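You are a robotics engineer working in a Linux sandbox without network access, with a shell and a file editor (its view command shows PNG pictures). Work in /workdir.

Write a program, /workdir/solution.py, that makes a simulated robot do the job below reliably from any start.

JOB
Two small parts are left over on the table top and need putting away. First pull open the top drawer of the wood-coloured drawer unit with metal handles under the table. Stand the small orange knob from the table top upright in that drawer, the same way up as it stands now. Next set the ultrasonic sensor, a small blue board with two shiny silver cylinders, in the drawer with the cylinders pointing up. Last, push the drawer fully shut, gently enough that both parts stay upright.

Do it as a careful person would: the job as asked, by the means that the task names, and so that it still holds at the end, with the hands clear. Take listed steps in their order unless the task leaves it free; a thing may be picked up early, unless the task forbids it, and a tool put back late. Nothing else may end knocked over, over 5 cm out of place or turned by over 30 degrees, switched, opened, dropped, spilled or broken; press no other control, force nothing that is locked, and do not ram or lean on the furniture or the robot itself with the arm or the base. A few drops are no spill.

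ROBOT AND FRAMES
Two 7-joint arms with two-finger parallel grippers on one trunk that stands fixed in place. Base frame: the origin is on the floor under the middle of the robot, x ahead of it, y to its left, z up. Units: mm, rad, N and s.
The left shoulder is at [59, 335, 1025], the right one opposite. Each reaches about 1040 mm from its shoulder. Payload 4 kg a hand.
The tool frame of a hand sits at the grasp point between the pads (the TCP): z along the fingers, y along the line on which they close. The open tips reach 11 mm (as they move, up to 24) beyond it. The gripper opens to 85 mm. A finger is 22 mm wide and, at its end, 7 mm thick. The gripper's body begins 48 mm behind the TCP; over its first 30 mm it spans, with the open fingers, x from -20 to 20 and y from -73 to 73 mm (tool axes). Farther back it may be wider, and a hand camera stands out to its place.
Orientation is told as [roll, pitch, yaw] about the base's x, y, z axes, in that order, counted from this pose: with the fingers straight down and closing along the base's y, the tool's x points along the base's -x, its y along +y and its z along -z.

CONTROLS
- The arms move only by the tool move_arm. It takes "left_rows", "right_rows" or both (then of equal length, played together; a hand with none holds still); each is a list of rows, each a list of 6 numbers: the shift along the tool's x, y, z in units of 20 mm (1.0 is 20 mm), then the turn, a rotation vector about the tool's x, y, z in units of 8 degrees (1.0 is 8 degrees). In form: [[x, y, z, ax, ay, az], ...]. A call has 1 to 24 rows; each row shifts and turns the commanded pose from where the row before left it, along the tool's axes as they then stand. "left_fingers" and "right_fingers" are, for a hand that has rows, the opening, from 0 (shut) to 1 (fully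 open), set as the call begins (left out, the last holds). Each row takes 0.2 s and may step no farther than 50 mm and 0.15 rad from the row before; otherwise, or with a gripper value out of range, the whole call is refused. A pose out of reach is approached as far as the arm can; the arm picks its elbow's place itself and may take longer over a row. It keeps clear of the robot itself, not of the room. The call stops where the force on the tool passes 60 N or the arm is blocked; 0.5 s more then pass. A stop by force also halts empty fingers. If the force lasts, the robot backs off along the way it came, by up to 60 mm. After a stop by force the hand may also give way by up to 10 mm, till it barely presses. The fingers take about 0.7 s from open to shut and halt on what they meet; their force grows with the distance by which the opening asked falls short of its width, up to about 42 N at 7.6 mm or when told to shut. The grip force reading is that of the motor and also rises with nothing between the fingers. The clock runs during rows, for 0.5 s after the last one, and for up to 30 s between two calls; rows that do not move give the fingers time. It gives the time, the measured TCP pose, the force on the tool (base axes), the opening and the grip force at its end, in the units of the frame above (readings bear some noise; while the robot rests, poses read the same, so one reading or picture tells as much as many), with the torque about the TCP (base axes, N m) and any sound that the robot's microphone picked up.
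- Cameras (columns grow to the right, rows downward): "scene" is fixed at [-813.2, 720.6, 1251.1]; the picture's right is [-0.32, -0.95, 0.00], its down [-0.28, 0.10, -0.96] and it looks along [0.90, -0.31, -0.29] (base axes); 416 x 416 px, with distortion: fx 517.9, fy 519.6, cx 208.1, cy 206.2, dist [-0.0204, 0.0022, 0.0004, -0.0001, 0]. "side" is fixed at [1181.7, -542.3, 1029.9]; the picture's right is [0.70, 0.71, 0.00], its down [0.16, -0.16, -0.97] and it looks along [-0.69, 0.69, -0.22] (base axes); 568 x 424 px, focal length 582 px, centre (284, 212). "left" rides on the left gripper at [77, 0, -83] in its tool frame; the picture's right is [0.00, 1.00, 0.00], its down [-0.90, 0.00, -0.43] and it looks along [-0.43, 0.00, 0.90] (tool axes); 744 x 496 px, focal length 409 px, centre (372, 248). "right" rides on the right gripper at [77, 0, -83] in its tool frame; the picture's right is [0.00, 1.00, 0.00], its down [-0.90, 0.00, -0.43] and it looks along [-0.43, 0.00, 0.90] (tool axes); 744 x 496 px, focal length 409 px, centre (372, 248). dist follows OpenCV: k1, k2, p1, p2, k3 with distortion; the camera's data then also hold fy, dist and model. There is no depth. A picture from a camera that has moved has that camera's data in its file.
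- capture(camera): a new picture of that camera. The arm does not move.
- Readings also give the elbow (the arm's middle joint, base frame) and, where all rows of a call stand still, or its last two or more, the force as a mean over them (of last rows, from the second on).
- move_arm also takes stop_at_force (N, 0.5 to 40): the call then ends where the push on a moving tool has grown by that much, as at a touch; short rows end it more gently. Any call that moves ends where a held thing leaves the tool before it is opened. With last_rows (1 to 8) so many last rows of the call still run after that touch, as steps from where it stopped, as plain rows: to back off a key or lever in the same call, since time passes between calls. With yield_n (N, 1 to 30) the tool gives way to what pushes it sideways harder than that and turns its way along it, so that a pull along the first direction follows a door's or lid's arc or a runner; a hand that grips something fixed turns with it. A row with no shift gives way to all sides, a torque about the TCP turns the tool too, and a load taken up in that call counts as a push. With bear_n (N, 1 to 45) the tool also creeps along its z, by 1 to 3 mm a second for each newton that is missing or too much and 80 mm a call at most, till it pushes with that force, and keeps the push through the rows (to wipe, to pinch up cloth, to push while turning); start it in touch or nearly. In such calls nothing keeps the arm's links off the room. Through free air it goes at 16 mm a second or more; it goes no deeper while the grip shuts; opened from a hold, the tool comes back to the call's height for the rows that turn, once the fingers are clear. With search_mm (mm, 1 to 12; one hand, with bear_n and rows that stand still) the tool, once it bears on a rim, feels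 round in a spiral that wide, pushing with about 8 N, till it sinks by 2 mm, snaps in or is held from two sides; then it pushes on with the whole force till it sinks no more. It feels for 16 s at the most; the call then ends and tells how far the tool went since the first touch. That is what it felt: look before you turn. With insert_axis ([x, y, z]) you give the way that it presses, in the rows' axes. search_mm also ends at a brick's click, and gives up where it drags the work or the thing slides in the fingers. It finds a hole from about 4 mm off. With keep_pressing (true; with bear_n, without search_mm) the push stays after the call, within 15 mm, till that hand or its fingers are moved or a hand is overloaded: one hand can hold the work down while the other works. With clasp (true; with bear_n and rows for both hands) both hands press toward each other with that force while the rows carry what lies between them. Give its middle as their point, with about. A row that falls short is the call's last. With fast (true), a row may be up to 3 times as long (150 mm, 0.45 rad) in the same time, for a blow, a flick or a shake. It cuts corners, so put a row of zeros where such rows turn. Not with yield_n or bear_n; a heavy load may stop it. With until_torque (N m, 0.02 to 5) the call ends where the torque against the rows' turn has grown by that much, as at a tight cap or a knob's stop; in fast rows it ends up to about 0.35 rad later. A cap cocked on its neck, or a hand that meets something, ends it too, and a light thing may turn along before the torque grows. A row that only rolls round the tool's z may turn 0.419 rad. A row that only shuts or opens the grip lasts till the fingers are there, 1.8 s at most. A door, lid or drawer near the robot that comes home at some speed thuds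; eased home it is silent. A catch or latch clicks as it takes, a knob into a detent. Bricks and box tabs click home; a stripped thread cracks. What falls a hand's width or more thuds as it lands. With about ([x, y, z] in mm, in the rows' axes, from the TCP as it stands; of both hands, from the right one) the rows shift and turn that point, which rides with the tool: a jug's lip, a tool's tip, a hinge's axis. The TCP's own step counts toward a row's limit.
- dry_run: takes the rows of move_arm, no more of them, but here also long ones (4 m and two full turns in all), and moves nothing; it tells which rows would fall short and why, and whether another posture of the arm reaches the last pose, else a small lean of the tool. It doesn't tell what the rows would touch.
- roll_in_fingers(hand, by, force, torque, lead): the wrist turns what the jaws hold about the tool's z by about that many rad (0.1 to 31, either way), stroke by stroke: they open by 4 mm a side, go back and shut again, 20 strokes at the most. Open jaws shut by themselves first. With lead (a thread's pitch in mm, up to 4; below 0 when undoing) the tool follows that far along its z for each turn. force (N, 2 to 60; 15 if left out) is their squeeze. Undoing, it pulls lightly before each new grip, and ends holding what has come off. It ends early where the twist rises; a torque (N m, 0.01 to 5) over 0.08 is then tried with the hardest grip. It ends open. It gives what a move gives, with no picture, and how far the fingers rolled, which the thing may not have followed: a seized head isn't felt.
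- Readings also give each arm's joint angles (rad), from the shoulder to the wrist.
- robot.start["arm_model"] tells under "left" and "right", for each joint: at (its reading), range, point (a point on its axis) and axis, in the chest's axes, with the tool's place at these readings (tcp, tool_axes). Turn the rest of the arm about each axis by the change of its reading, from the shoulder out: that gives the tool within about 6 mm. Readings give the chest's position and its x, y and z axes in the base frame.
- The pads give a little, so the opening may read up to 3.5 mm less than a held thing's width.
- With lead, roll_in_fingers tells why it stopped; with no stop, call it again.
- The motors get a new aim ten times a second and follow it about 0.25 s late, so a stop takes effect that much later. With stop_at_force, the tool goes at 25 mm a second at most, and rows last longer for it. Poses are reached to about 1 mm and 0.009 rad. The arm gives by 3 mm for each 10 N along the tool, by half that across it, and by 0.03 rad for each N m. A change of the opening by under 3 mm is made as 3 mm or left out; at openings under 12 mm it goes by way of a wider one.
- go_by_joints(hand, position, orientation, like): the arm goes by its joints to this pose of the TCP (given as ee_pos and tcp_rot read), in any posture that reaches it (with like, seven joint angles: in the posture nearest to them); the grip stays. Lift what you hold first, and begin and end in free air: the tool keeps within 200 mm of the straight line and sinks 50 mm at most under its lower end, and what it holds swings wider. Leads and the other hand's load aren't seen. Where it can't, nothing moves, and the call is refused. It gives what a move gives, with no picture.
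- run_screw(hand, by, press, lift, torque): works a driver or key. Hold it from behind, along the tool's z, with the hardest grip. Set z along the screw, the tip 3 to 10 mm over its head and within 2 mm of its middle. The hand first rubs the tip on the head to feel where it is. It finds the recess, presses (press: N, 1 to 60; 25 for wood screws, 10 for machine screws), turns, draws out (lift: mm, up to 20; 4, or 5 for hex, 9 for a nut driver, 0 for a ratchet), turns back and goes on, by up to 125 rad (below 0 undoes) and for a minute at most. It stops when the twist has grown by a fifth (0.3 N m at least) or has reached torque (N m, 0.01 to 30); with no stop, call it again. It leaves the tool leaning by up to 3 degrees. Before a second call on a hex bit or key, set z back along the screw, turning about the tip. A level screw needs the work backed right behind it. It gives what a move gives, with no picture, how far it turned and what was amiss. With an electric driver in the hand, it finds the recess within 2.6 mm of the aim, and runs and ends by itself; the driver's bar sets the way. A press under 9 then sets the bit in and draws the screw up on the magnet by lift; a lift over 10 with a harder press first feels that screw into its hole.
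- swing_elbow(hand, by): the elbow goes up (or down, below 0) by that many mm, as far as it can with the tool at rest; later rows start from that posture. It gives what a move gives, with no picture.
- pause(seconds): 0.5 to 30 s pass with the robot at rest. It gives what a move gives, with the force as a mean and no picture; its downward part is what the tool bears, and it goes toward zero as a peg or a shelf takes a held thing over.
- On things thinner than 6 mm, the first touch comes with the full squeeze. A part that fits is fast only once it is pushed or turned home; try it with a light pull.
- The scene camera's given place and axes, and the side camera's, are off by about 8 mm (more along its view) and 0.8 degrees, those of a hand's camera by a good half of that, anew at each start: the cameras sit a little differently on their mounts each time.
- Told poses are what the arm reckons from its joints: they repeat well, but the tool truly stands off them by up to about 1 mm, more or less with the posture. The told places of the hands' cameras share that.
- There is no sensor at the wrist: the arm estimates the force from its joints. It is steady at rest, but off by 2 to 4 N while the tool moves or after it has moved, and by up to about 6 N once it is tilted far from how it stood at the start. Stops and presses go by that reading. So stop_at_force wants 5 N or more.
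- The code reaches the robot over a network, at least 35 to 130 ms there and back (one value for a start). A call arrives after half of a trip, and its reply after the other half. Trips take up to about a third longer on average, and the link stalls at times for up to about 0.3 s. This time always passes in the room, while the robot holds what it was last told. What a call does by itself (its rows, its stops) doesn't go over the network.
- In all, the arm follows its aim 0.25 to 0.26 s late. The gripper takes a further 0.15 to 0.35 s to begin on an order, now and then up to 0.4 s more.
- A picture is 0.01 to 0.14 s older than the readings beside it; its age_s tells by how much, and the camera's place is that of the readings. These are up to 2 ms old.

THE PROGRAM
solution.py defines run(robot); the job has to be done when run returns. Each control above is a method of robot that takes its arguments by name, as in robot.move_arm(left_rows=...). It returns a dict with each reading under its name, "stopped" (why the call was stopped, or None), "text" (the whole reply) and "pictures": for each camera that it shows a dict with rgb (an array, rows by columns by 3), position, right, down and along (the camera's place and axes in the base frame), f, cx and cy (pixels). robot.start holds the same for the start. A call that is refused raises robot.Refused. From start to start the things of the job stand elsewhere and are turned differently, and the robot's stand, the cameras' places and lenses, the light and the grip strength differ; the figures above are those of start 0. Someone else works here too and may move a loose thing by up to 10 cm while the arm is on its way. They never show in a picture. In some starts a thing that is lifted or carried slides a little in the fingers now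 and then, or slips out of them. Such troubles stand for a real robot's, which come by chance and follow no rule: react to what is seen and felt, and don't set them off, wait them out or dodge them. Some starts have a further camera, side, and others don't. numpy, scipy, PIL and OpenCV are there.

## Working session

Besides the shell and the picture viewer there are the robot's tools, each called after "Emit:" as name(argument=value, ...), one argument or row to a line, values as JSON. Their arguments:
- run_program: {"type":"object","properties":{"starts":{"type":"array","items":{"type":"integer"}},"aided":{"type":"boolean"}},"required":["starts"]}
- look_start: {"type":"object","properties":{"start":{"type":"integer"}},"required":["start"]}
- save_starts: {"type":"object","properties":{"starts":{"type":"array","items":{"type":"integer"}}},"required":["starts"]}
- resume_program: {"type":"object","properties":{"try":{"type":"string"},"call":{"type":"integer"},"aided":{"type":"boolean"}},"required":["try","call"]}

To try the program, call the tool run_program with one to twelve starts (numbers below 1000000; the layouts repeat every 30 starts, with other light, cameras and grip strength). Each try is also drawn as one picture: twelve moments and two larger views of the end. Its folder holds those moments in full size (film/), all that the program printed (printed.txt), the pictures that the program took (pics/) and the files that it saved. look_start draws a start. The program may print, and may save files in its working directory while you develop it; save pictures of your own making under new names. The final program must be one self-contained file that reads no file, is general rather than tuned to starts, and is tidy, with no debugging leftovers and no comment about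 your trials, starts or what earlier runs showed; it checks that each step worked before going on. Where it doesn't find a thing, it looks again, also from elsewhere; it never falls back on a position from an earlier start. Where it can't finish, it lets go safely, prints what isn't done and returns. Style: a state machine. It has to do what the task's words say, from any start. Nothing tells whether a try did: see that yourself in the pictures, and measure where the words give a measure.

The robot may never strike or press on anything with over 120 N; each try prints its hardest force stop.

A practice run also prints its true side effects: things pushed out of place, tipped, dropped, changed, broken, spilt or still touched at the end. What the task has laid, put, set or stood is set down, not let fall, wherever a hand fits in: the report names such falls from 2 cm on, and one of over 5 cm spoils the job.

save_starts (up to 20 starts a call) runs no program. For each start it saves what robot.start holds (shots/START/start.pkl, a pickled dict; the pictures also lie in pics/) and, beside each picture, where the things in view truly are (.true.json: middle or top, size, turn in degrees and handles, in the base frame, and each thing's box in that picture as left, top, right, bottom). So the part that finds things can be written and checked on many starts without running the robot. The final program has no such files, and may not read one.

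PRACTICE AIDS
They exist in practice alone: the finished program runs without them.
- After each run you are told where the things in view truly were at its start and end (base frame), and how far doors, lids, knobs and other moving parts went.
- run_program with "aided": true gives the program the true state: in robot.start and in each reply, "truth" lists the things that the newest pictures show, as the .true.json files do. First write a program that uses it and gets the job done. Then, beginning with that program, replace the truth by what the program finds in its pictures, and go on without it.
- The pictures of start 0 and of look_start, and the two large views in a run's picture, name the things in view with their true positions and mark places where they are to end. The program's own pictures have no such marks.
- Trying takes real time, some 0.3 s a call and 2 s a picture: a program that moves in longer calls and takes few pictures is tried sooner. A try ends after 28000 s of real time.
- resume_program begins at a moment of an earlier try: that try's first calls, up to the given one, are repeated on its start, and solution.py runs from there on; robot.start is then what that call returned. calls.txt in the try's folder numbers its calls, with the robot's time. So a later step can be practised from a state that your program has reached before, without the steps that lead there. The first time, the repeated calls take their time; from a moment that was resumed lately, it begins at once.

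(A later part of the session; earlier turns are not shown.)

View /workdir/view/m_left0.jpg

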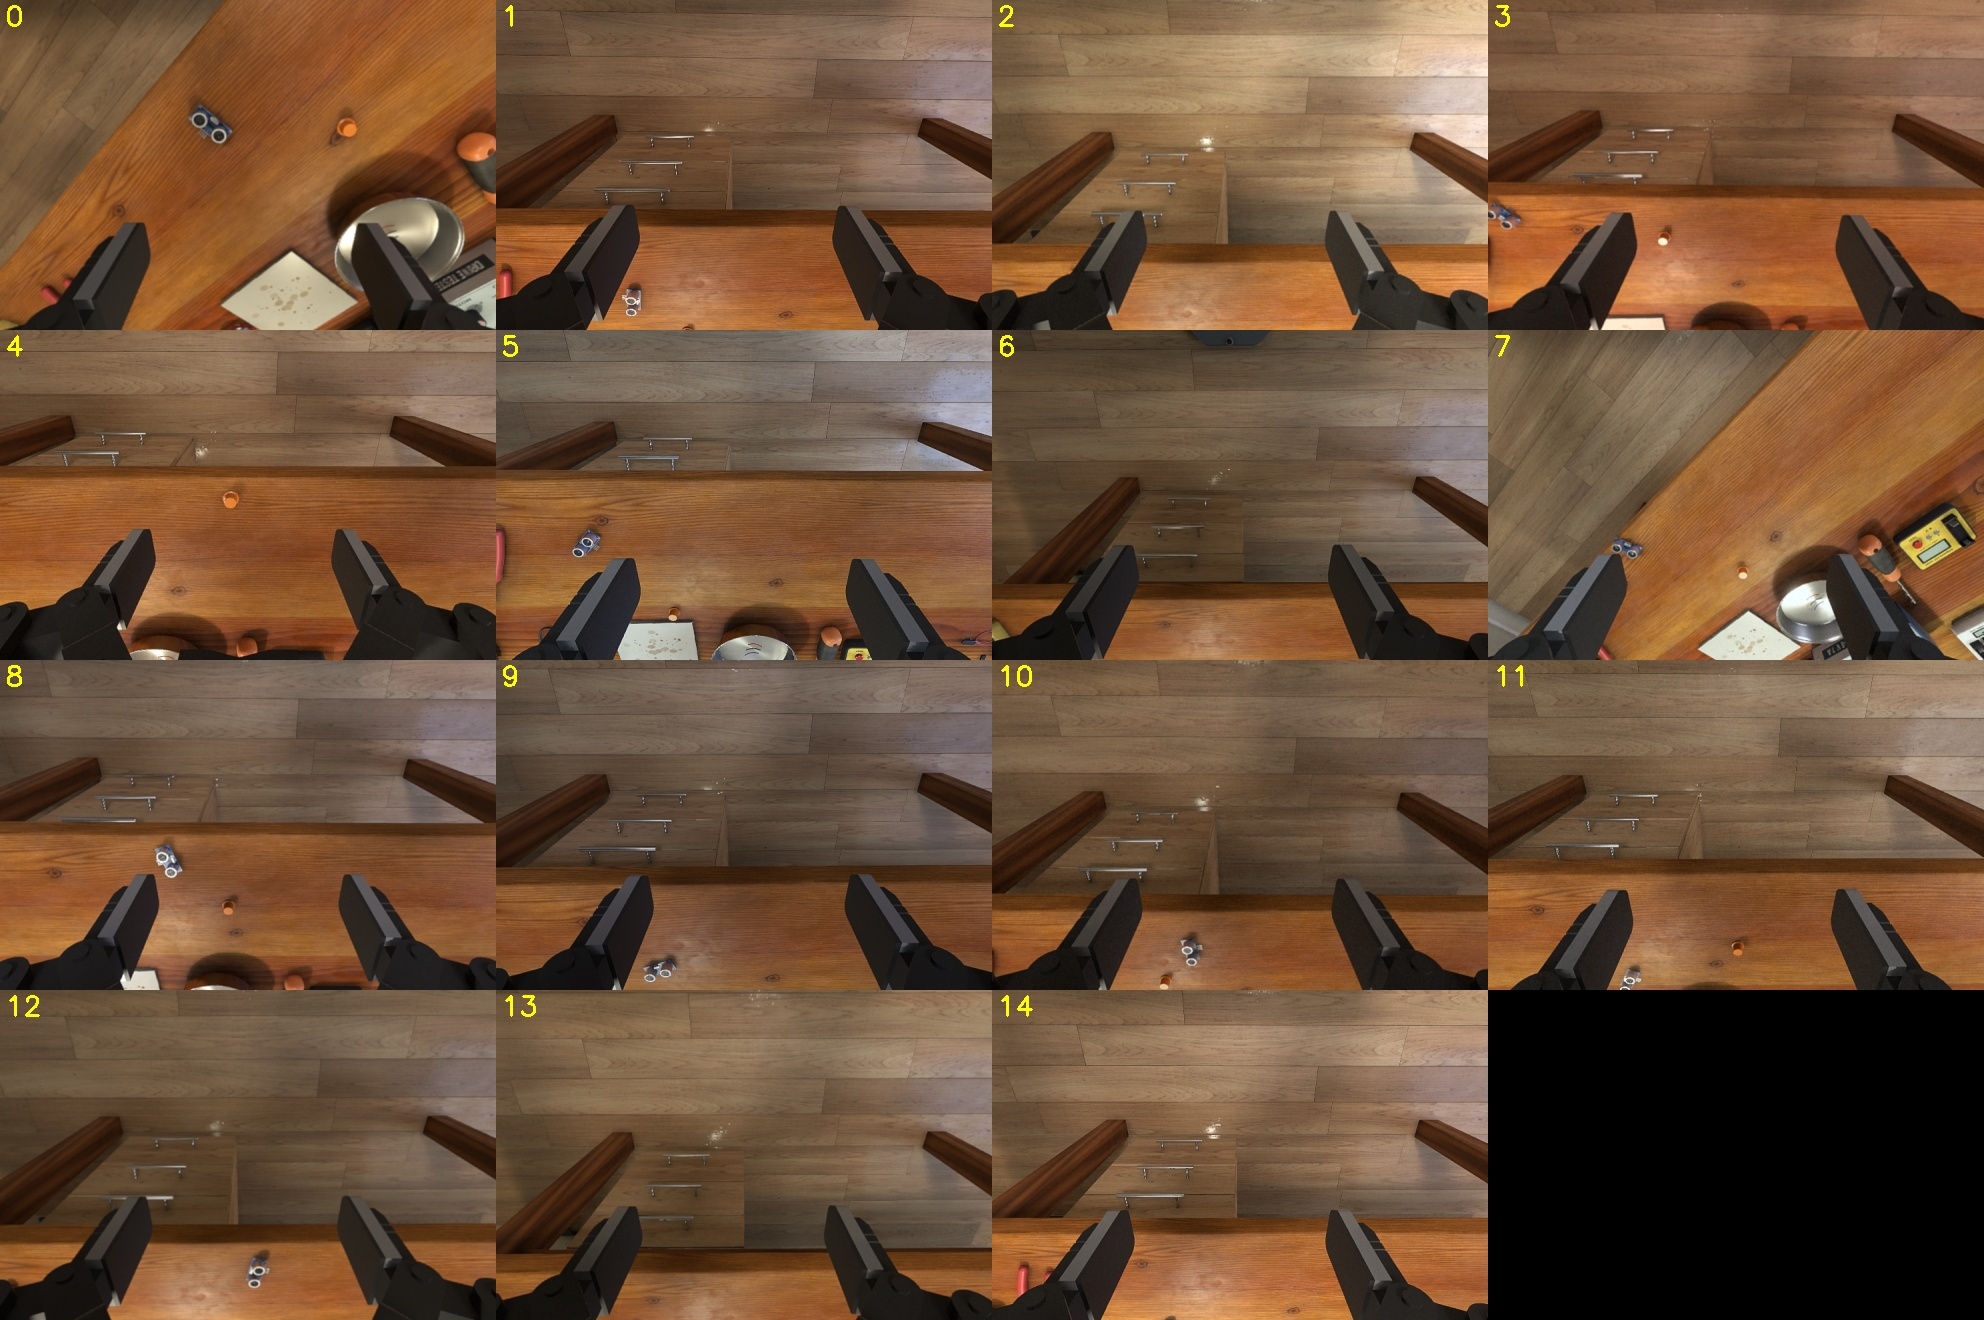

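View /workdir/view/m_right0.jpg

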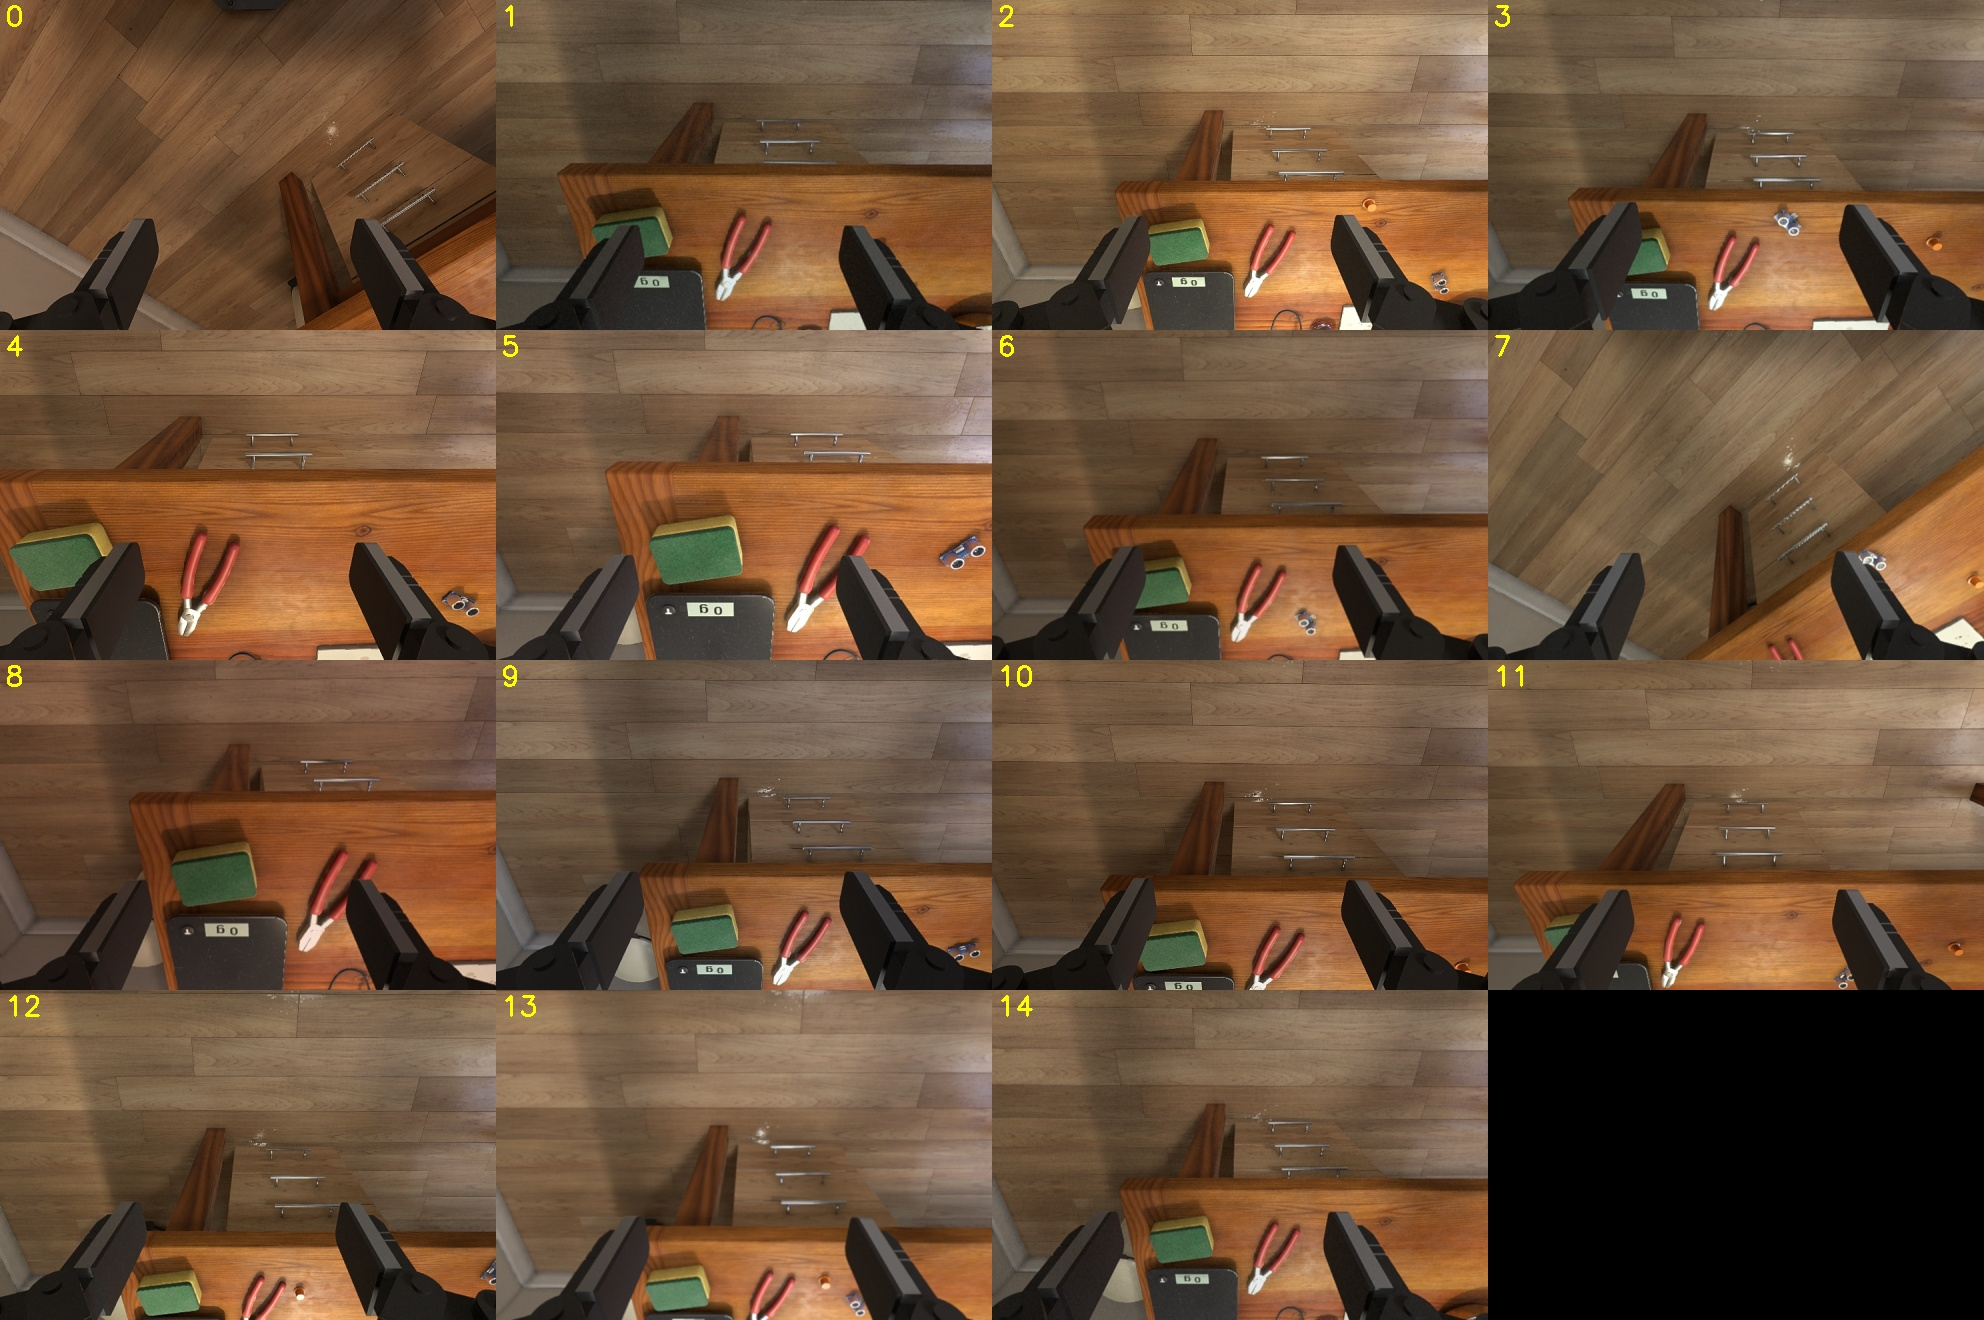

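View /workdir/view/m_scene0.jpg

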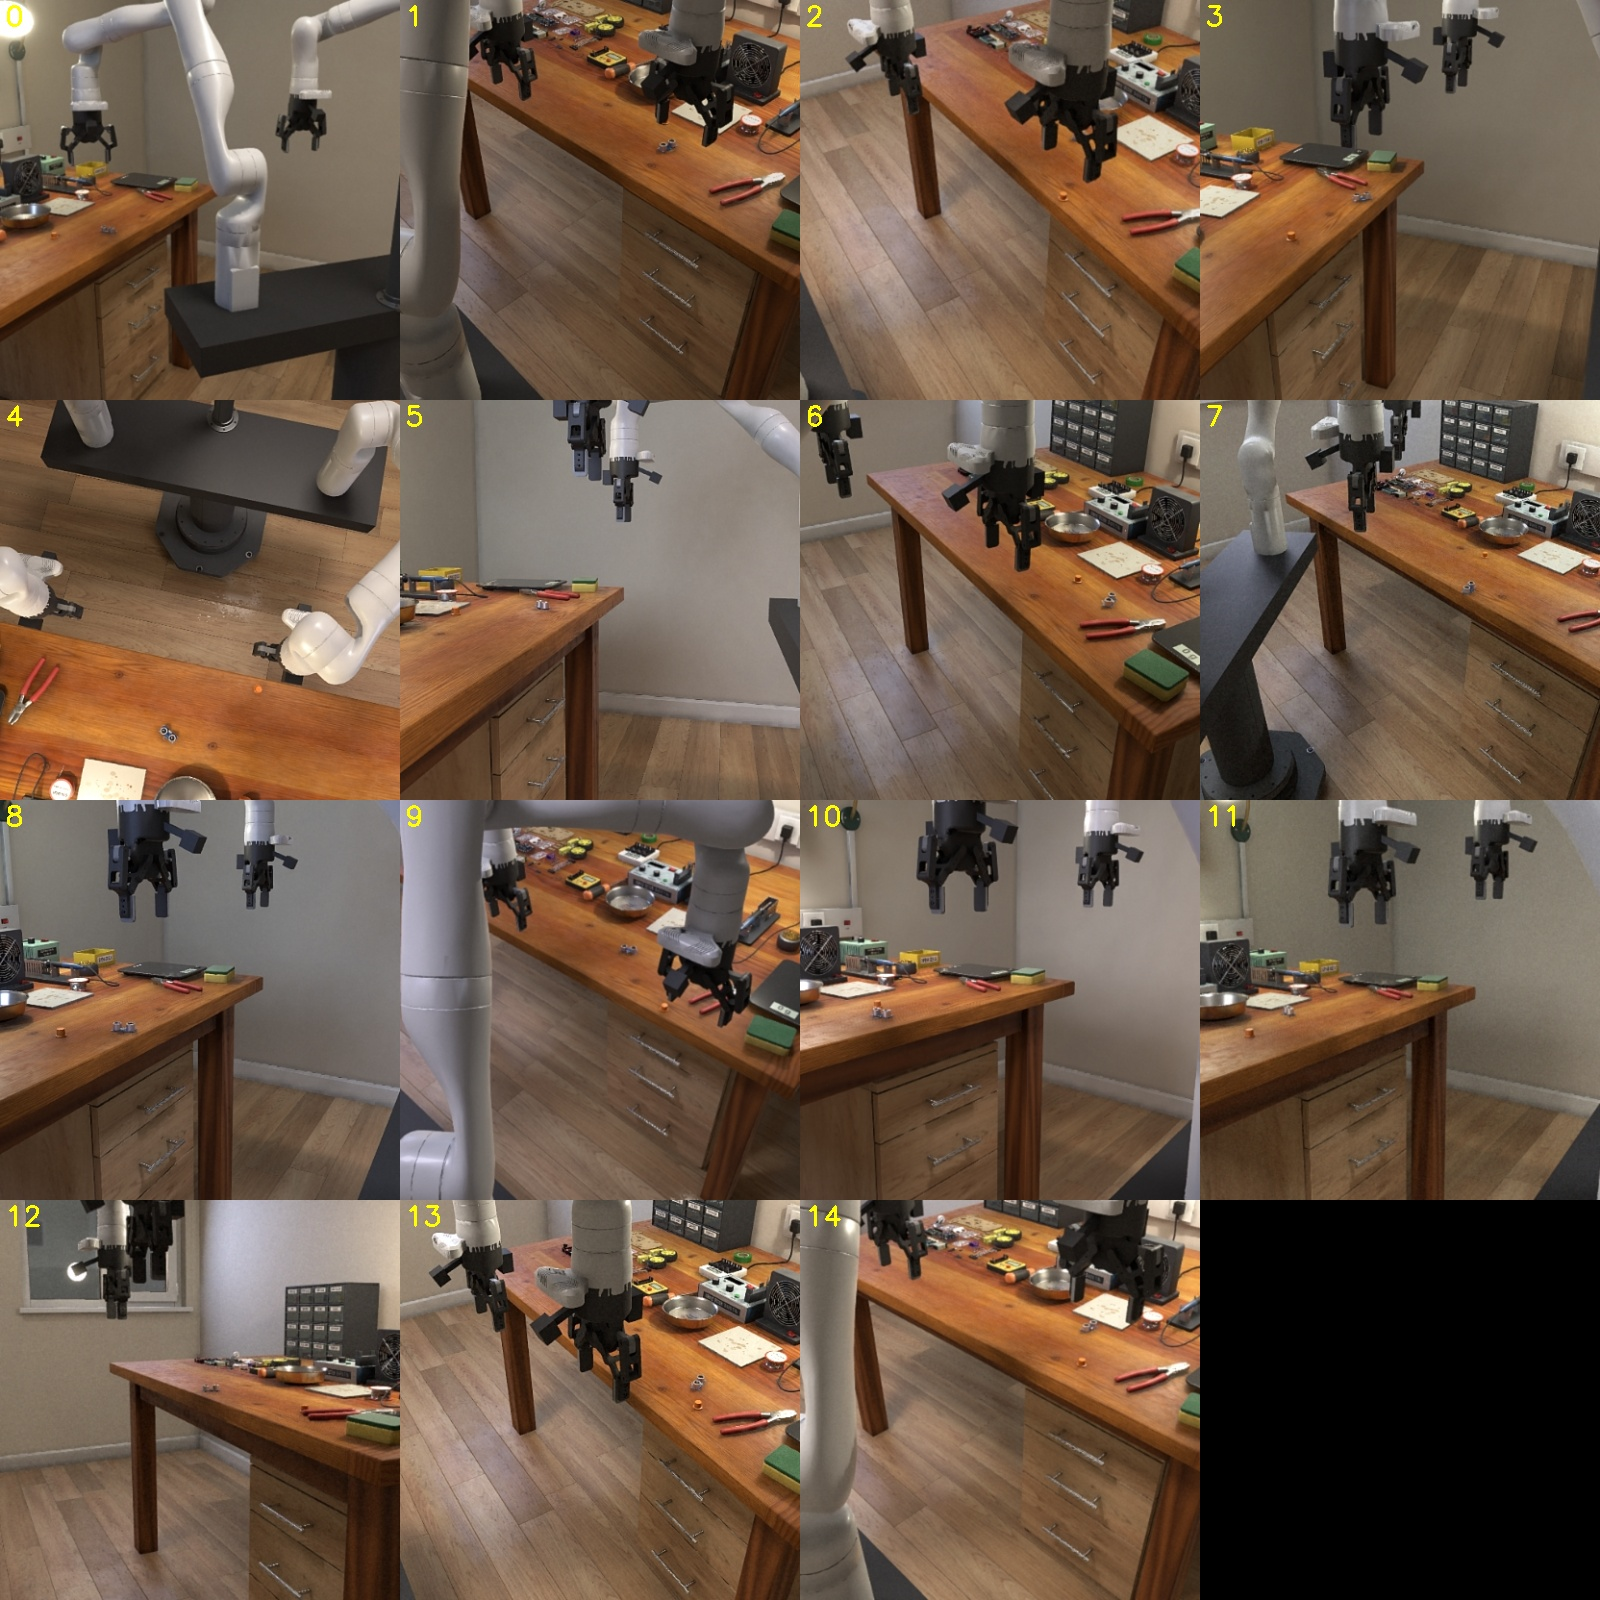

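```bash
cd /workdir && cat > summ2.py <<'E'
import pickle,json,glob,numpy as np
from scipy.spatial.transform import Rotation as Ro
R0=np.diag([-1.,1,-1])
for i in range(30):
    s=pickle.load(open(f'shots/{i}/start.pkl','rb'))
    th={}
    for f in glob.glob(f'shots/{i}/pics/*.true.json'):
        for t in json.load(open(f))['things']:
            th.setdefault(t['name'],t)
    o=f'{i:2d} '
    for h in ['left','right']:
        p=s['pictures'][h]; R=Ro.from_euler('xyz',s[h+'_tcp_rot']).as_matrix()@R0
        o+=f"{np.round(R.T@(p['position']-s[h+'_ee_pos']))} {np.round(R.T@p['along'],2)} {p['rgb'].shape[:2]} f{p['f']} {p['cx']},{p['cy']} {p.get('dist','')}|"
    for n in('spare knob','ultrasonic sensor'):
        c=th[n]['centre']; o+=' D%d'%min(np.hypot(c[0]-59,c[1]-335),np.hypot(c[0]-59,c[1]+335))
    print(o)
E
python3 summ2.py; python3 -c "import cv2,scipy,numpy;print(cv2.__version__,scipy.__version__,numpy.__version__, hasattr(cv2,'SIFT_create'),hasattr(cv2,'createLineSegmentDetector'))"; pip list 2>/dev/null | head -40
```

```text
 0 [ 78.   0. -84.] [-0.43 -0.    0.9 ] (496, 744) f409.0 372.0,248.0 |[ 76.  -0. -83.] [-0.43 -0.    0.9 ] (496, 744) f409.0 372.0,248.0 | D574 D499
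 1 [ 78.   0. -83.] [-0.43  0.    0.9 ] (496, 744) f409.0 372.0,248.0 |[ 76.   0. -83.] [-0.43  0.    0.9 ] (496, 744) f409.0 372.0,248.0 | D827 D726
 2 [ 76.  -0. -83.] [-0.43 -0.    0.9 ] (496, 744) f409.0 372.0,248.0 |[ 77.   0. -83.] [-0.43 -0.    0.9 ] (496, 744) f409.0 372.0,248.0 | D649 D874
 3 [ 77.   0. -83.] [-0.43 -0.    0.9 ] (496, 744) f409.0 372.0,248.0 |[ 78.  -0. -82.] [-0.43 -0.    0.9 ] (496, 744) f409.0 372.0,248.0 | D749 D654
 4 [ 75.   0. -80.] [-0.43 -0.    0.9 ] (496, 744) f409.0 372.0,248.0 |[ 77.   0. -83.] [-0.43 -0.    0.9 ] (496, 744) f409.0 372.0,248.0 | D596 D799
 5 [ 78.  -1. -83.] [-0.43 -0.    0.9 ] (496, 744) f409.0 372.0,248.0 |[ 76.   1. -83.] [-0.43 -0.    0.9 ] (496, 744) f409.0 372.0,248.0 | D800 D683
 6 [ 78.  -1. -84.] [-0.43 -0.    0.9 ] (496, 744) f409.0 372.0,248.0 |[ 77.   0. -83.] [-0.43  0.    0.9 ] (496, 744) f409.0 372.0,248.0 | D833 D811
 7 [ 77.  -1. -83.] [-0.43 -0.    0.9 ] (496, 744) f409.0 372.0,248.0 |[ 77.   1. -83.] [-0.43  0.    0.9 ] (496, 744) f409.0 372.0,248.0 | D648 D643
 8 [ 76.  -0. -83.] [-0.43  0.    0.9 ] (496, 744) f409.0 372.0,248.0 |[ 77.   1. -83.] [-0.43  0.    0.9 ] (496, 744) f409.0 372.0,248.0 | D725 D685
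 9 [ 78.   0. -84.] [-0.43 -0.    0.9 ] (496, 744) f409.0 372.0,248.0 |[ 76.  -0. -83.] [-0.43 -0.    0.9 ] (496, 744) f409.0 372.0,248.0 | D643 D830
10 [ 78.   0. -83.] [-0.43 -0.    0.9 ] (496, 744) f409.0 372.0,248.0 |[ 77.  -1. -83.] [-0.43 -0.    0.9 ] (496, 744) f409.0 372.0,248.0 | D856 D769
11 [ 77.   1. -83.] [-0.43  0.    0.9 ] (496, 744) f409.0 372.0,248.0 |[ 77.  -0. -83.] [-0.43  0.    0.9 ] (496, 744) f409.0 372.0,248.0 | D774 D875
12 [ 77.   0. -83.] [-0.43  0.    0.9 ] (496, 744) f409.0 372.0,248.0 |[ 77.  -0. -83.] [-0.43  0.    0.9 ] (496, 744) f409.0 372.0,248.0 | D779 D734
13 [ 77.   1. -83.] [-0.43  0.    0.9 ] (496, 744) f409.0 372.0,248.0 |[ 77.  -0. -83.] [-0.43  0.    0.9 ] (496, 744) f409.0 372.0,248.0 | D757 D824
14 [ 76.  -0. -83.] [-0.43 -0.    0.9 ] (496, 744) f409.0 372.0,248.0 |[ 77.   0. -84.] [-0.43 -0.    0.9 ] (496, 744) f409.0 372.0,248.0 | D712 D877
15 [ 76.   0. -84.] [-0.43  0.    0.9 ] (496, 744) f409.0 372.0,248.0 |[ 77.  -0. -83.] [-0.43  0.    0.9 ] (496, 744) f409.0 372.0,248.0 | D700 D585
16 [ 77.   1. -83.] [-0.43 -0.    0.9 ] (496, 744) f409.0 372.0,248.0 |[ 77.  -0. -83.] [-0.43 -0.    0.9 ] (496, 744) f409.0 372.0,248.0 | D802 D836
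17 [ 77.   1. -83.] [-0.43  0.    0.9 ] (496, 744) f409.0 372.0,248.0 |[ 77.  -0. -83.] [-0.43 -0.    0.9 ] (496, 744) f409.0 372.0,248.0 | D840 D809
18 [ 77.  -1. -83.] [-0.43  0.    0.9 ] (496, 744) f409.0 372.0,248.0 |[ 77.   1. -83.] [-0.43  0.    0.9 ] (496, 744) f409.0 372.0,248.0 | D771 D626
19 [ 77.  -1. -83.] [-0.43  0.    0.9 ] (496, 744) f409.0 372.0,248.0 |[ 77.   1. -83.] [-0.43 -0.    0.9 ] (496, 744) f409.0 372.0,248.0 | D710 D818
20 [ 77.  -1. -83.] [-0.43 -0.    0.9 ] (496, 744) f409.0 372.0,248.0 |[ 77.   0. -83.] [-0.43  0.    0.9 ] (496, 744) f409.0 372.0,248.0 | D848 D752
21 [ 77.  -1. -84.] [-0.43  0.    0.9 ] (496, 744) f409.0 372.0,248.0 |[ 77.   1. -83.] [-0.43  0.    0.9 ] (496, 744) f409.0 372.0,248.0 | D795 D891
22 [ 77.  -0. -84.] [-0.43 -0.    0.9 ] (496, 744) f409.0 372.0,248.0 |[ 77.   0. -83.] [-0.43  0.    0.9 ] (496, 744) f409.0 372.0,248.0 | D862 D680
23 [ 76.  -0. -84.] [-0.43 -0.    0.9 ] (496, 744) f409.0 372.0,248.0 |[ 77.   0. -83.] [-0.43 -0.    0.9 ] (496, 744) f409.0 372.0,248.0 | D805 D745
24 [ 78.  -1. -83.] [-0.43  0.    0.9 ] (496, 744) f409.0 372.0,248.0 |[ 77.   0. -83.] [-0.43  0.    0.9 ] (496, 744) f409.0 372.0,248.0 | D724 D806
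25 [ 77.  -1. -83.] [-0.43  0.    0.9 ] (496, 744) f409.0 372.0,248.0 |[ 77.   0. -83.] [-0.43 -0.    0.9 ] (496, 744) f409.0 372.0,248.0 | D776 D772
26 [ 78.   1. -84.] [-0.43 -0.    0.9 ] (496, 744) f409.0 372.0,248.0 |[ 77.  -1. -83.] [-0.43  0.    0.9 ] (496, 744) f409.0 372.0,248.0 | D681 D801
27 [ 77.   0. -83.] [-0.43 -0.    0.9 ] (496, 744) f409.0 372.0,248.0 |[ 76.   0. -83.] [-0.43 -0.    0.9 ] (496, 744) f409.0 372.0,248.0 | D811 D820
28 [ 77.   1. -83.] [-0.43 -0.    0.9 ] (496, 744) f409.0 372.0,248.0 |[ 77.  -0. -83.] [-0.43  0.    0.9 ] (496, 744) f409.0 372.0,248.0 | D704 D820
29 [ 77.  -0. -83.] [-0.43  0.    0.9 ] (496, 744) f409.0 372.0,248.0 |[ 76.   0. -83.] [-0.43  0.    0.9 ] (496, 744) f409.0 372.0,248.0 | D637 D688
4.12.0 1.16.1 2.3.5 True True
```

Emit:
look_start(
  start=4,
)

```text
time_s: 0.0
left_ee_pos: [575.0, 251.0, 965.1]
left_tcp_rot: [0.0, -0.002, 0.0]
left_force: [0.0, 0.0, 0.0]
left_torque: [0.0, 0.0, 0.0]
left_opening: 85.3
left_grip_force: 0.0
left_joint angles: [-0.332, 0.742, -0.935, 1.33, 0.592, 1.354, 2.545]
left_elbow: [323.0, 429.2, 1338.0]
right_ee_pos: [576.3, -247.9, 957.1]
right_tcp_rot: [0.002, 0.0, -0.002]
right_force: [0.0, 0.0, 0.0]
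right_torque: [0.0, 0.0, 0.0]
right_opening: 85.3
right_grip_force: 0.1
right_joint angles: [-0.344, 0.777, -0.99, 1.335, 0.642, 1.36, 2.503]
right_elbow: [331.0, -436.1, 1328.0]
chest position: [-0.0, 0.1, 1024.9]
chest axes: [[1.0, -0.0002, 0.0], [0.0002, 1.0, 0.0], [0.0, 0.0, 1.0]]
pictures: runs/003_start4/pics/000_scene.png, runs/003_start4/pics/000_right.png, runs/003_start4/pics/000_left.png, runs/003_start4/pics/000_side.png
```

```bash
mkdir -p /workdir/dev && cd /workdir && cat > dev/explib.py <<'E'
import numpy as np, time, pickle
from scipy.spatial.transform import Rotation as Ro
R0=np.diag([-1.,1,-1])
def tool(az,lean,roll=0):
    az,lean,roll=np.radians([az,lean,roll])
    z=np.array([np.sin(lean)*np.cos(az),np.sin(lean)*np.sin(az),-np.cos(lean)])
    x=np.array([np.cos(lean)*np.cos(az),np.cos(lean)*np.sin(az),np.sin(lean)])
    return np.column_stack([x,np.cross(z,x),z])@Ro.from_rotvec([0,0,roll]).as_matrix()
class B:
    def __init__(s,robot):
        s.r=robot; s.last=robot.start; s.n=0
    def pose(s,h):
        return np.array(s.last[h+'_ee_pos'],float),Ro.from_euler('xyz',s.last[h+'_tcp_rot']).as_matrix()@R0
    def rows(s,h,p,R,mm=45,rad=.14):
        p0,Ra=s.pose(h); p=p0 if p is None else np.array(p,float); R=Ra if R is None else R
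        w=Ro.from_matrix(Ra.T@R).as_rotvec()
        n=max(1,int(np.ceil(max(np.linalg.norm(p-p0)/mm,np.linalg.norm(w)/rad))))
        out=[]
        for i in range(n):
            Ri=Ra@Ro.from_rotvec(w*i/n).as_matrix()
            out.append(list(Ri.T@(p-p0)/n/20)+list(w/n/np.radians(8)))
        return [[float(v) for v in r] for r in out]
    def show(s,h,tag=''):
        l=s.last
        print(tag,'t',l['time_s'],l[h+'_ee_pos'],l[h+'_tcp_rot'],'F',l[h+'_force'],'op',l[h+'_opening'],l[h+'_grip_force'],'q',l[h+'_joint angles'],'el',l[h+'_elbow'],l['stopped'],list(l.get('pictures',{})))
    def move(s,h,p=None,R=None,f=None,mm=45,rad=.14,**kw):
        rows=s.rows(h,p,R,mm,rad)
        for i in range(0,len(rows),24):
            a={h+'_rows':rows[i:i+24]}
            if f is not None:a[h+'_fingers']=f
            s.last=s.r.move_arm(**a,**kw)
            if s.last['stopped']:break
        s.show(h,'move '+str(None if p is None else np.round(p,1)))
    def grip(s,h,f):
        s.last=s.r.move_arm(**{h+'_rows':[[0]*6]*3,h+'_fingers':f}); s.show(h,'grip')
    def flip(s,h):
        q=s.last[h+'_joint angles'][6]
        sg=np.sign(q)*(1 if h=='right' else -1)
        s.last=s.r.move_arm(**{h+'_rows':[[0,0,0,0,0,float(sg*2.8125)]]*8}); s.show(h,'flip')
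    def cap(s,c,tag):
        o=s.r.capture(camera=c)
        d={k:v for k,v in o.items() if k!='pictures'}; d['pictures']={c:dict(o['pictures'][c])}
        pickle.dump(d,open(f'c{s.n:02d}_{tag}.pkl','wb')); s.n+=1
        return o
def thing(o,name):
    t=o['truth']
    if isinstance(t,dict): t=t.get('things',t)
    return [x for x in t if x['name']==name][0]
E
cat dev/explib.py > solution.py; cat >> solution.py <<'E'
def run(robot):
    b=B(robot); h='right'
    print(robot.start['truth'])
    H=np.array(thing(robot.start,'top pedestal drawer')['handles'][0])
    b.flip(h); print(b.last['text']); print(b.last.keys())
    b.move(h,[500,-220,950],tool(0,40)); b.cap(h,'a')
    b.move(h,H+[-250,0,200],tool(0,70)); b.cap(h,'b')
    b.move(h,H+[-200,0,80],tool(0,75)); b.cap(h,'c')
    b.move(h,H+[-150,0,70],tool(0,65,90)); b.cap(h,'d')
    b.move(h,H+[-54,0,25],tool(0,65,90),f=.5); b.cap(h,'e')
    b.move(h,H,tool(0,65,90),stop_at_force=10); b.cap(h,'f')
    b.grip(h,0); b.cap(h,'g'); b.cap('side','s')
    for d in (10,30,60,140):
        b.move(h,H+[-d,0,0],tool(0,65,90),mm=10); print(b.last['text'])
    for d,l in ((230,50),(320,35)):
        b.move(h,H+[-d,0,0],tool(0,l,90),mm=10)
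    b.cap(h,'h');b.cap('side','s');b.cap('scene','s')
    b.grip(h,.35)
    p,R=b.pose(h)
    b.move(h,p-R[:,2]*60); b.cap(h,'i')
    b.move(h,H+[-300,0,230],tool(0,30,0),f=1); b.cap(h,'j')
    b.move(h,H+[-220,0,130],tool(0,35,0),f=1); b.cap(h,'k')
    print(robot.dry_run(right_rows=[[0,0,50,0,0,0]]))
E
```

```text
(no output)
```

Emit:
run_program(
  starts=[2],
  aided=true,
)

```text
start 2: the program ran to its end; ended at 30 s after 33 calls; force stops 0; side effects: none; picture: runs/004_start2/film.png
truly, at the start (base frame, mm): top pedestal drawer middle [1003.0, -220.0, 503.0], slid to 0.0 (shut 0.0, open 455.0); spare knob middle [692.0, -191.0, 767.0], turned -56.0 degrees; ultrasonic sensor middle [872.0, -14.0, 768.0], turned 118.0 degrees; sponge middle [760.0, -510.0, 776.0]; pliers middle [818.0, -368.0, 768.0], turned -20.0 degrees
truly, at the end (base frame, mm): top pedestal drawer middle [1003.0, -220.0, 503.0], slid to 0.0 (shut 0.0, open 455.0); spare knob middle [692.0, -191.0, 767.0], turned -56.0 degrees; ultrasonic sensor middle [872.0, -14.0, 768.0], turned 118.0 degrees; pliers middle [818.0, -368.0, 768.0], turned -20.0 degrees; sponge middle [760.0, -510.0, 776.0]
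truly, parts that move: top pedestal drawer slides from 0 (shut) to 455 (open) mm: 0 at the start, 0 to 0 on the way, 0 at the end
0, -5.236]
chest position: [0.2, 0.1, 1024.9]
chest axes: [[1.0, 0.0, 0.0], [0.0, 1.0, 0.0], [0.0, 0.0, 1.0]]
move [ 532. -220.  516.] t 21.5 [591.2, -211.4, 583.1] [-0.85, 0.997, 2.096] F [-1.5, 0.6, 0.9] op 0.0 22.0 q [-0.049, 1.878, -0.579, 1.88, 3.054, 1.861, -3.06] el [461.0, -356.0, 901.0] None []
move [ 442. -220.  516.] t 23.3 [548.5, -212.2, 564.9] [-0.815, 0.7, 1.935] F [-1.3, 0.0, 1.0] op 0.0 21.2 q [-0.199, 2.002, -0.813, 1.969, 3.06, 1.873, -3.06] el [434.9, -413.1, 853.0] None []
grip t 25.3 [548.6, -212.2, 565.0] [-0.817, 0.702, 1.936] F [-1.5, 0.2, 1.0] op 30.0 0.0 q [-0.197, 2.002, -0.813, 1.969, 3.061, 1.874, -3.06] el [434.9, -413.1, 853.0] None []
move [ 498.3 -203.1  596.4] t 26.3 [506.0, -204.5, 592.4] [-0.813, 0.698, 1.942] F [-0.6, 1.2, 0.5] op 30.0 0.0 q [-0.154, 2.028, -0.838, 2.103, 3.046, 2.051, -3.074] el [434.0, -394.9, 843.0] None []
move [ 462. -220.  746.] t 28.4 [461.9, -219.9, 745.8] [0.005, 0.524, -3.135] F [1.8, -0.1, -1.3] op 84.8 0.0 q [-0.339, 1.288, -1.194, 2.416, 2.129, 1.391, -2.189] el [435.9, -472.9, 1147.8] None []
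move [ 542. -220.  646.] t 29.6 [542.2, -220.4, 645.4] [-0.002, 0.607, 3.138] F [0.3, 0.3, 1.4] op 84.8 0.0 q [-0.354, 1.527, -0.97, 2.171, 2.494, 1.323, -2.121] el [451.1, -484.0, 1048.0] None []
{'stopped': None, 'text': 'right hand would fall short: row 1 (row 1: joint 2 at its end (1 is at the shoulder); short by 579.0 mm and 0.0 rad; no clear posture reaches the last pose from here)', 'right hand would fall short': 'row 1 (row 1: joint 2 at its end (1 is at the shoulder); short by 579.0 mm and 0.0 rad; no clear posture reaches the last pose from here)', 'truth': [{'name': 'top pedestal drawer', 'centre': [1003.0, -220.0, 503.0], 'handles': [[762.0, -220.0, 516.0]], 'moves': 'slides', 'axis': [-1.0, 0.0, 0.0], 'now': 0.0, 'shut_open': [0.0, 455.0]}, {'name': 'spare knob', 'centre': [692.0, -191.0, 767.0], 'size': [20.0, 20.0, 15.0], 'yaw': -56.0, 'tilt': 0, 'foot_top_z': [760.0, 775.0]}, {'name': 'ultrasonic sensor', 'centre': [872.0, -14.0, 768.0], 'size': [28.0, 45.0, 16.0], 'yaw': 118.0, 'tilt': 0, 'foot_top_z': [760.0, 776.0]}, {'name': 'pliers', 'centre': [818.0, -368.0, 768.0], 'size': [173.0, 40.0, 16.0], 'yaw': -20.0, 'tilt': 1, 'foot_top_z': [758.0, 777.0], 'handles': [[783.0, -347.0, 767.0]]}, {'name': 'sponge', 'centre': [760.0, -510.0, 776.0], 'corners': [[797.0, -549.0, 763.0], [782.0, -461.0, 763.0], [723.0, -471.0, 763.0], [738.0, -559.0, 777.0]], 'top_z': 792.0}], 'pictures': {}}
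```

```bash
cd /workdir/runs/004_start2 && ls . pics film; cut -c1-330 printed.txt | grep -E "^(move|flip|grip|dict)" ; sed -n 3,24p printed.txt | cut -c1-200; head -5 calls.txt | cut -c1-300
```

```text
.:
c00_a.pkl
c01_b.pkl
c02_c.pkl
c03_d.pkl
c04_e.pkl
c05_f.pkl
c06_g.pkl
c07_s.pkl
c08_h.pkl
c09_s.pkl
c10_s.pkl
c11_i.pkl
c12_j.pkl
c13_k.pkl
calls.txt
film
film.png
pics
printed.txt
solution.py

film:
00_0s.png
01_5s.png
02_5s.png
03_12s.png
04_17s.png
05_17s.png
06_23s.png
07_23s.png
08_24s.png
09_30s.png
10_30s.png
11_30s.png

pics:
000_left.json
000_left.png
000_right.json
000_right.png
000_scene.json
000_scene.png
000_side.json
000_side.png
004_right.json
004_right.png
006_right.json
006_right.png
009_right.json
009_right.png
011_right.json
011_right.png
013_right.json
013_right.png
015_right.json
015_right.png
018_right.json
018_right.png
019_side.json
019_side.png
027_right.json
027_right.png
028_side.json
028_side.png
029_scene.json
029_scene.png
032_right.json
032_right.png
034_right.json
034_right.png
037_right.json
037_right.png
flip t 2.9 [518.9, -405.3, 1051.0] [-0.002, 0.007, -3.138] F [-0.6, -0.6, -1.4] op 85.2 0.1 q [-0.852, 0.757, -1.433, 1.349, 0.752, 1.632, -0.464] el [239.0, -551.0, 1335.1] None []
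dict_keys(['stopped', 'text', 'time_s', 'left_ee_pos', 'left_tcp_rot', 'left_force', 'left_torque', 'left_opening', 'left_grip_force', 'left_joint angles', 'left_elbow', 'right_ee_pos', 'right_tcp_rot', 'right_force', 'right_torque', 'right_opening', 'right_grip_force', 'right_joint angles', 'right_elbow', "right joints allow a 
move [ 500 -220  950] t 5.2 [499.7, -219.9, 949.4] [0.002, 0.688, 3.135] F [-1.0, -0.9, -0.7] op 85.2 0.1 q [-0.412, 0.356, -1.04, 2.281, 1.595, 0.618, -1.887] el [185.9, -394.8, 1421.0] None []
move [ 512. -220.  716.] t 9.2 [506.4, -219.5, 860.4] [0.004, 0.893, 3.141] F [-1.9, 1.5, 2.7] op 85.2 0.0 q [-0.312, 1.388, -1.499, 2.527, 2.248, 1.915, -2.145] el [449.0, -468.1, 1108.1] None []
move [ 562. -220.  596.] t 11.8 [562.4, -219.8, 595.3] [0.009, 1.314, -3.13] F [-1.7, 0.5, 0.6] op 85.2 0.0 q [0.096, 1.864, -0.309, 1.948, 3.058, 2.007, -2.889] el [461.9, -297.1, 905.1] None []
move [ 612. -220.  586.] t 13.1 [571.1, -218.7, 594.8] [-0.691, 1.192, 2.386] F [-0.7, 0.6, 1.8] op 85.2 0.1 q [0.051, 1.852, -0.382, 1.943, 3.061, 1.962, -3.061] el [465.2, -315.0, 909.9] None []
move [ 708. -220.  541.] t 14.5 [574.7, -217.6, 593.3] [-0.723, 1.171, 2.339] F [-2.1, 1.2, -0.1] op 42.4 0.1 q [0.044, 1.85, -0.401, 1.932, 3.054, 1.946, -3.068] el [465.1, -318.1, 910.7] None []
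move [ 762. -220.  516.] t 15.4 [579.9, -216.7, 591.9] [-0.754, 1.15, 2.29] F [-2.3, 1.0, 2.3] op 42.4 0.2 q [0.026, 1.852, -0.429, 1.918, 3.061, 1.927, -3.061] el [465.1, -325.1, 909.9] None []
grip t 17.4 [579.6, -216.7, 591.7] [-0.752, 1.149, 2.293] F [-2.6, 0.8, 2.4] op 0.0 21.9 q [0.026, 1.852, -0.428, 1.918, 3.061, 1.927, -3.061] el [465.1, -325.1, 909.9] None []
move [ 752. -220.  516.] t 18.4 [584.1, -215.7, 590.6] [-0.778, 1.128, 2.251] F [-3.3, 0.4, 0.8] op 0.0 21.3 q [0.019, 1.85, -0.449, 1.906, 3.054, 1.909, -3.068] el [464.8, -327.9, 910.9] None []
move [ 732. -220.  516.] t 19.1 [588.8, -214.2, 589.4] [-0.801, 1.103, 2.213] F [-3.3, 0.7, 2.1] op 0.0 22.0 q [0.0, 1.855, -0.478, 1.894, 3.061, 1.892, -3.058] el [464.9, -335.9, 910.0] None []
move [ 702. -220.  516.] t 19.9 [593.2, -212.7, 587.3] [-0.829, 1.073, 2.166] F [-0.8, 0.4, 2.9] op 0.0 22.1 q [-0.007, 1.855, -0.503, 1.88, 3.053, 1.873, -3.07] el [465.0, -339.2, 910.0] None []
move [ 622. -220.  516.] t 20.7 [594.6, -212.2, 586.2] [-0.845, 1.049, 2.135] F [-2.4, 0.7, 0.8] op 0.0 21.4 q [-0.026, 1.864, -0.531, 1.874, 3.061, 1.866, -3.061] el [464.1, -347.1, 906.2] None []
move [ 532. -220.  516.] t 21.5 [591.2, -211.4, 583.1] [-0.85, 0.997, 2.096] F [-1.5, 0.6, 0.9] op 0.0 22.0 q [-0.049, 1.878, -0.579, 1.88, 3.054, 1.861, -3.06] el [461.0, -356.0, 901.0] None []
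move [ 442. -220.  516.] t 23.3 [548.5, -212.2, 564.9] [-0.815, 0.7, 1.935] F [-1.3, 0.0, 1.0] op 0.0 21.2 q [-0.199, 2.002, -0.813, 1.969, 3.06, 1.873, -3.06] el [434.9, -413.1, 853.0] None []
grip t 25.3 [548.6, -212.2, 565.0] [-0.817, 0.702, 1.936] F [-1.5, 0.2, 1.0] op 30.0 0.0 q [-0.197, 2.002, -0.813, 1.969, 3.061, 1.874, -3.06] el [434.9, -413.1, 853.0] None []
move [ 498.3 -203.1  596.4] t 26.3 [506.0, -204.5, 592.4] [-0.813, 0.698, 1.942] F [-0.6, 1.2, 0.5] op 30.0 0.0 q [-0.154, 2.028, -0.838, 2.103, 3.046, 2.051, -3.074] el [434.0, -394.9, 843.0] None []
move [ 462. -220.  746.] t 28.4 [461.9, -219.9, 745.8] [0.005, 0.524, -3.135] F [1.8, -0.1, -1.3] op 84.8 0.0 q [-0.339, 1.288, -1.194, 2.416, 2.129, 1.391, -2.189] el [435.9, -472.9, 1147.8] None []
move [ 542. -220.  646.] t 29.6 [542.2, -220.4, 645.4] [-0.002, 0.607, 3.138] F [0.3, 0.3, 1.4] op 84.8 0.0 q [-0.354, 1.527, -0.97, 2.171, 2.494, 1.323, -2.121] el [451.1, -484.0, 1048.0] None []
time_s: 2.9
left_ee_pos: [457.7, 45.3, 959.0]
left_tcp_rot: [-0.002, 0.0, 0.0]
left_force: [0.5, -0.3, -0.3]
left_torque: [0.03, 0.06, -0.04]
left_opening: 85.2
left_grip_force: 0.1
left_joint angles: [0.396, 0.527, -0.353, 1.477, 0.188, 1.169, 2.363]
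left_elbow: [256.0, 254.2, 1389.0]
right_ee_pos: [518.9, -405.3, 1051.0]
right_tcp_rot: [-0.002, 0.007, -3.138]
right_force: [-0.6, -0.6, -1.4]
right_torque: [0.14, -0.02, -0.14]
right_opening: 85.2
right_grip_force: 0.1
right_joint angles: [-0.852, 0.757, -1.433, 1.349, 0.752, 1.632, -0.464]
right_elbow: [239.0, -551.0, 1335.1]
right joints allow a turn about the tool's z of: [2.967, -3.84]
chest position: [0.2, 0.1, 1024.9]
chest axes: [[1.0, -0.0001, 0.0], [0.0001, 1.0, 0.0], [0.0, 0.0, 1.0]]
dict_keys(['stopped', 'text', 'time_s', 'left_ee_pos', 'left_tcp_rot', 'left_force', 'left_torque', 'left_opening', 'left_grip_force', 'left_joint angles', 'left_elbow', 'right_ee_pos', 'right_tcp_rot
move [ 500 -220  950] t 5.2 [499.7, -219.9, 949.4] [0.002, 0.688, 3.135] F [-1.0, -0.9, -0.7] op 85.2 0.1 q [-0.412, 0.356, -1.04, 2.281, 1.595, 0.618, -1.887] el [185.9, -394.8, 1421.0] None []
1 2.9 s move_arm
2 5.2 s move_arm
3 5.3 s capture
4 9.2 s move_arm
5 9.2 s capture
```

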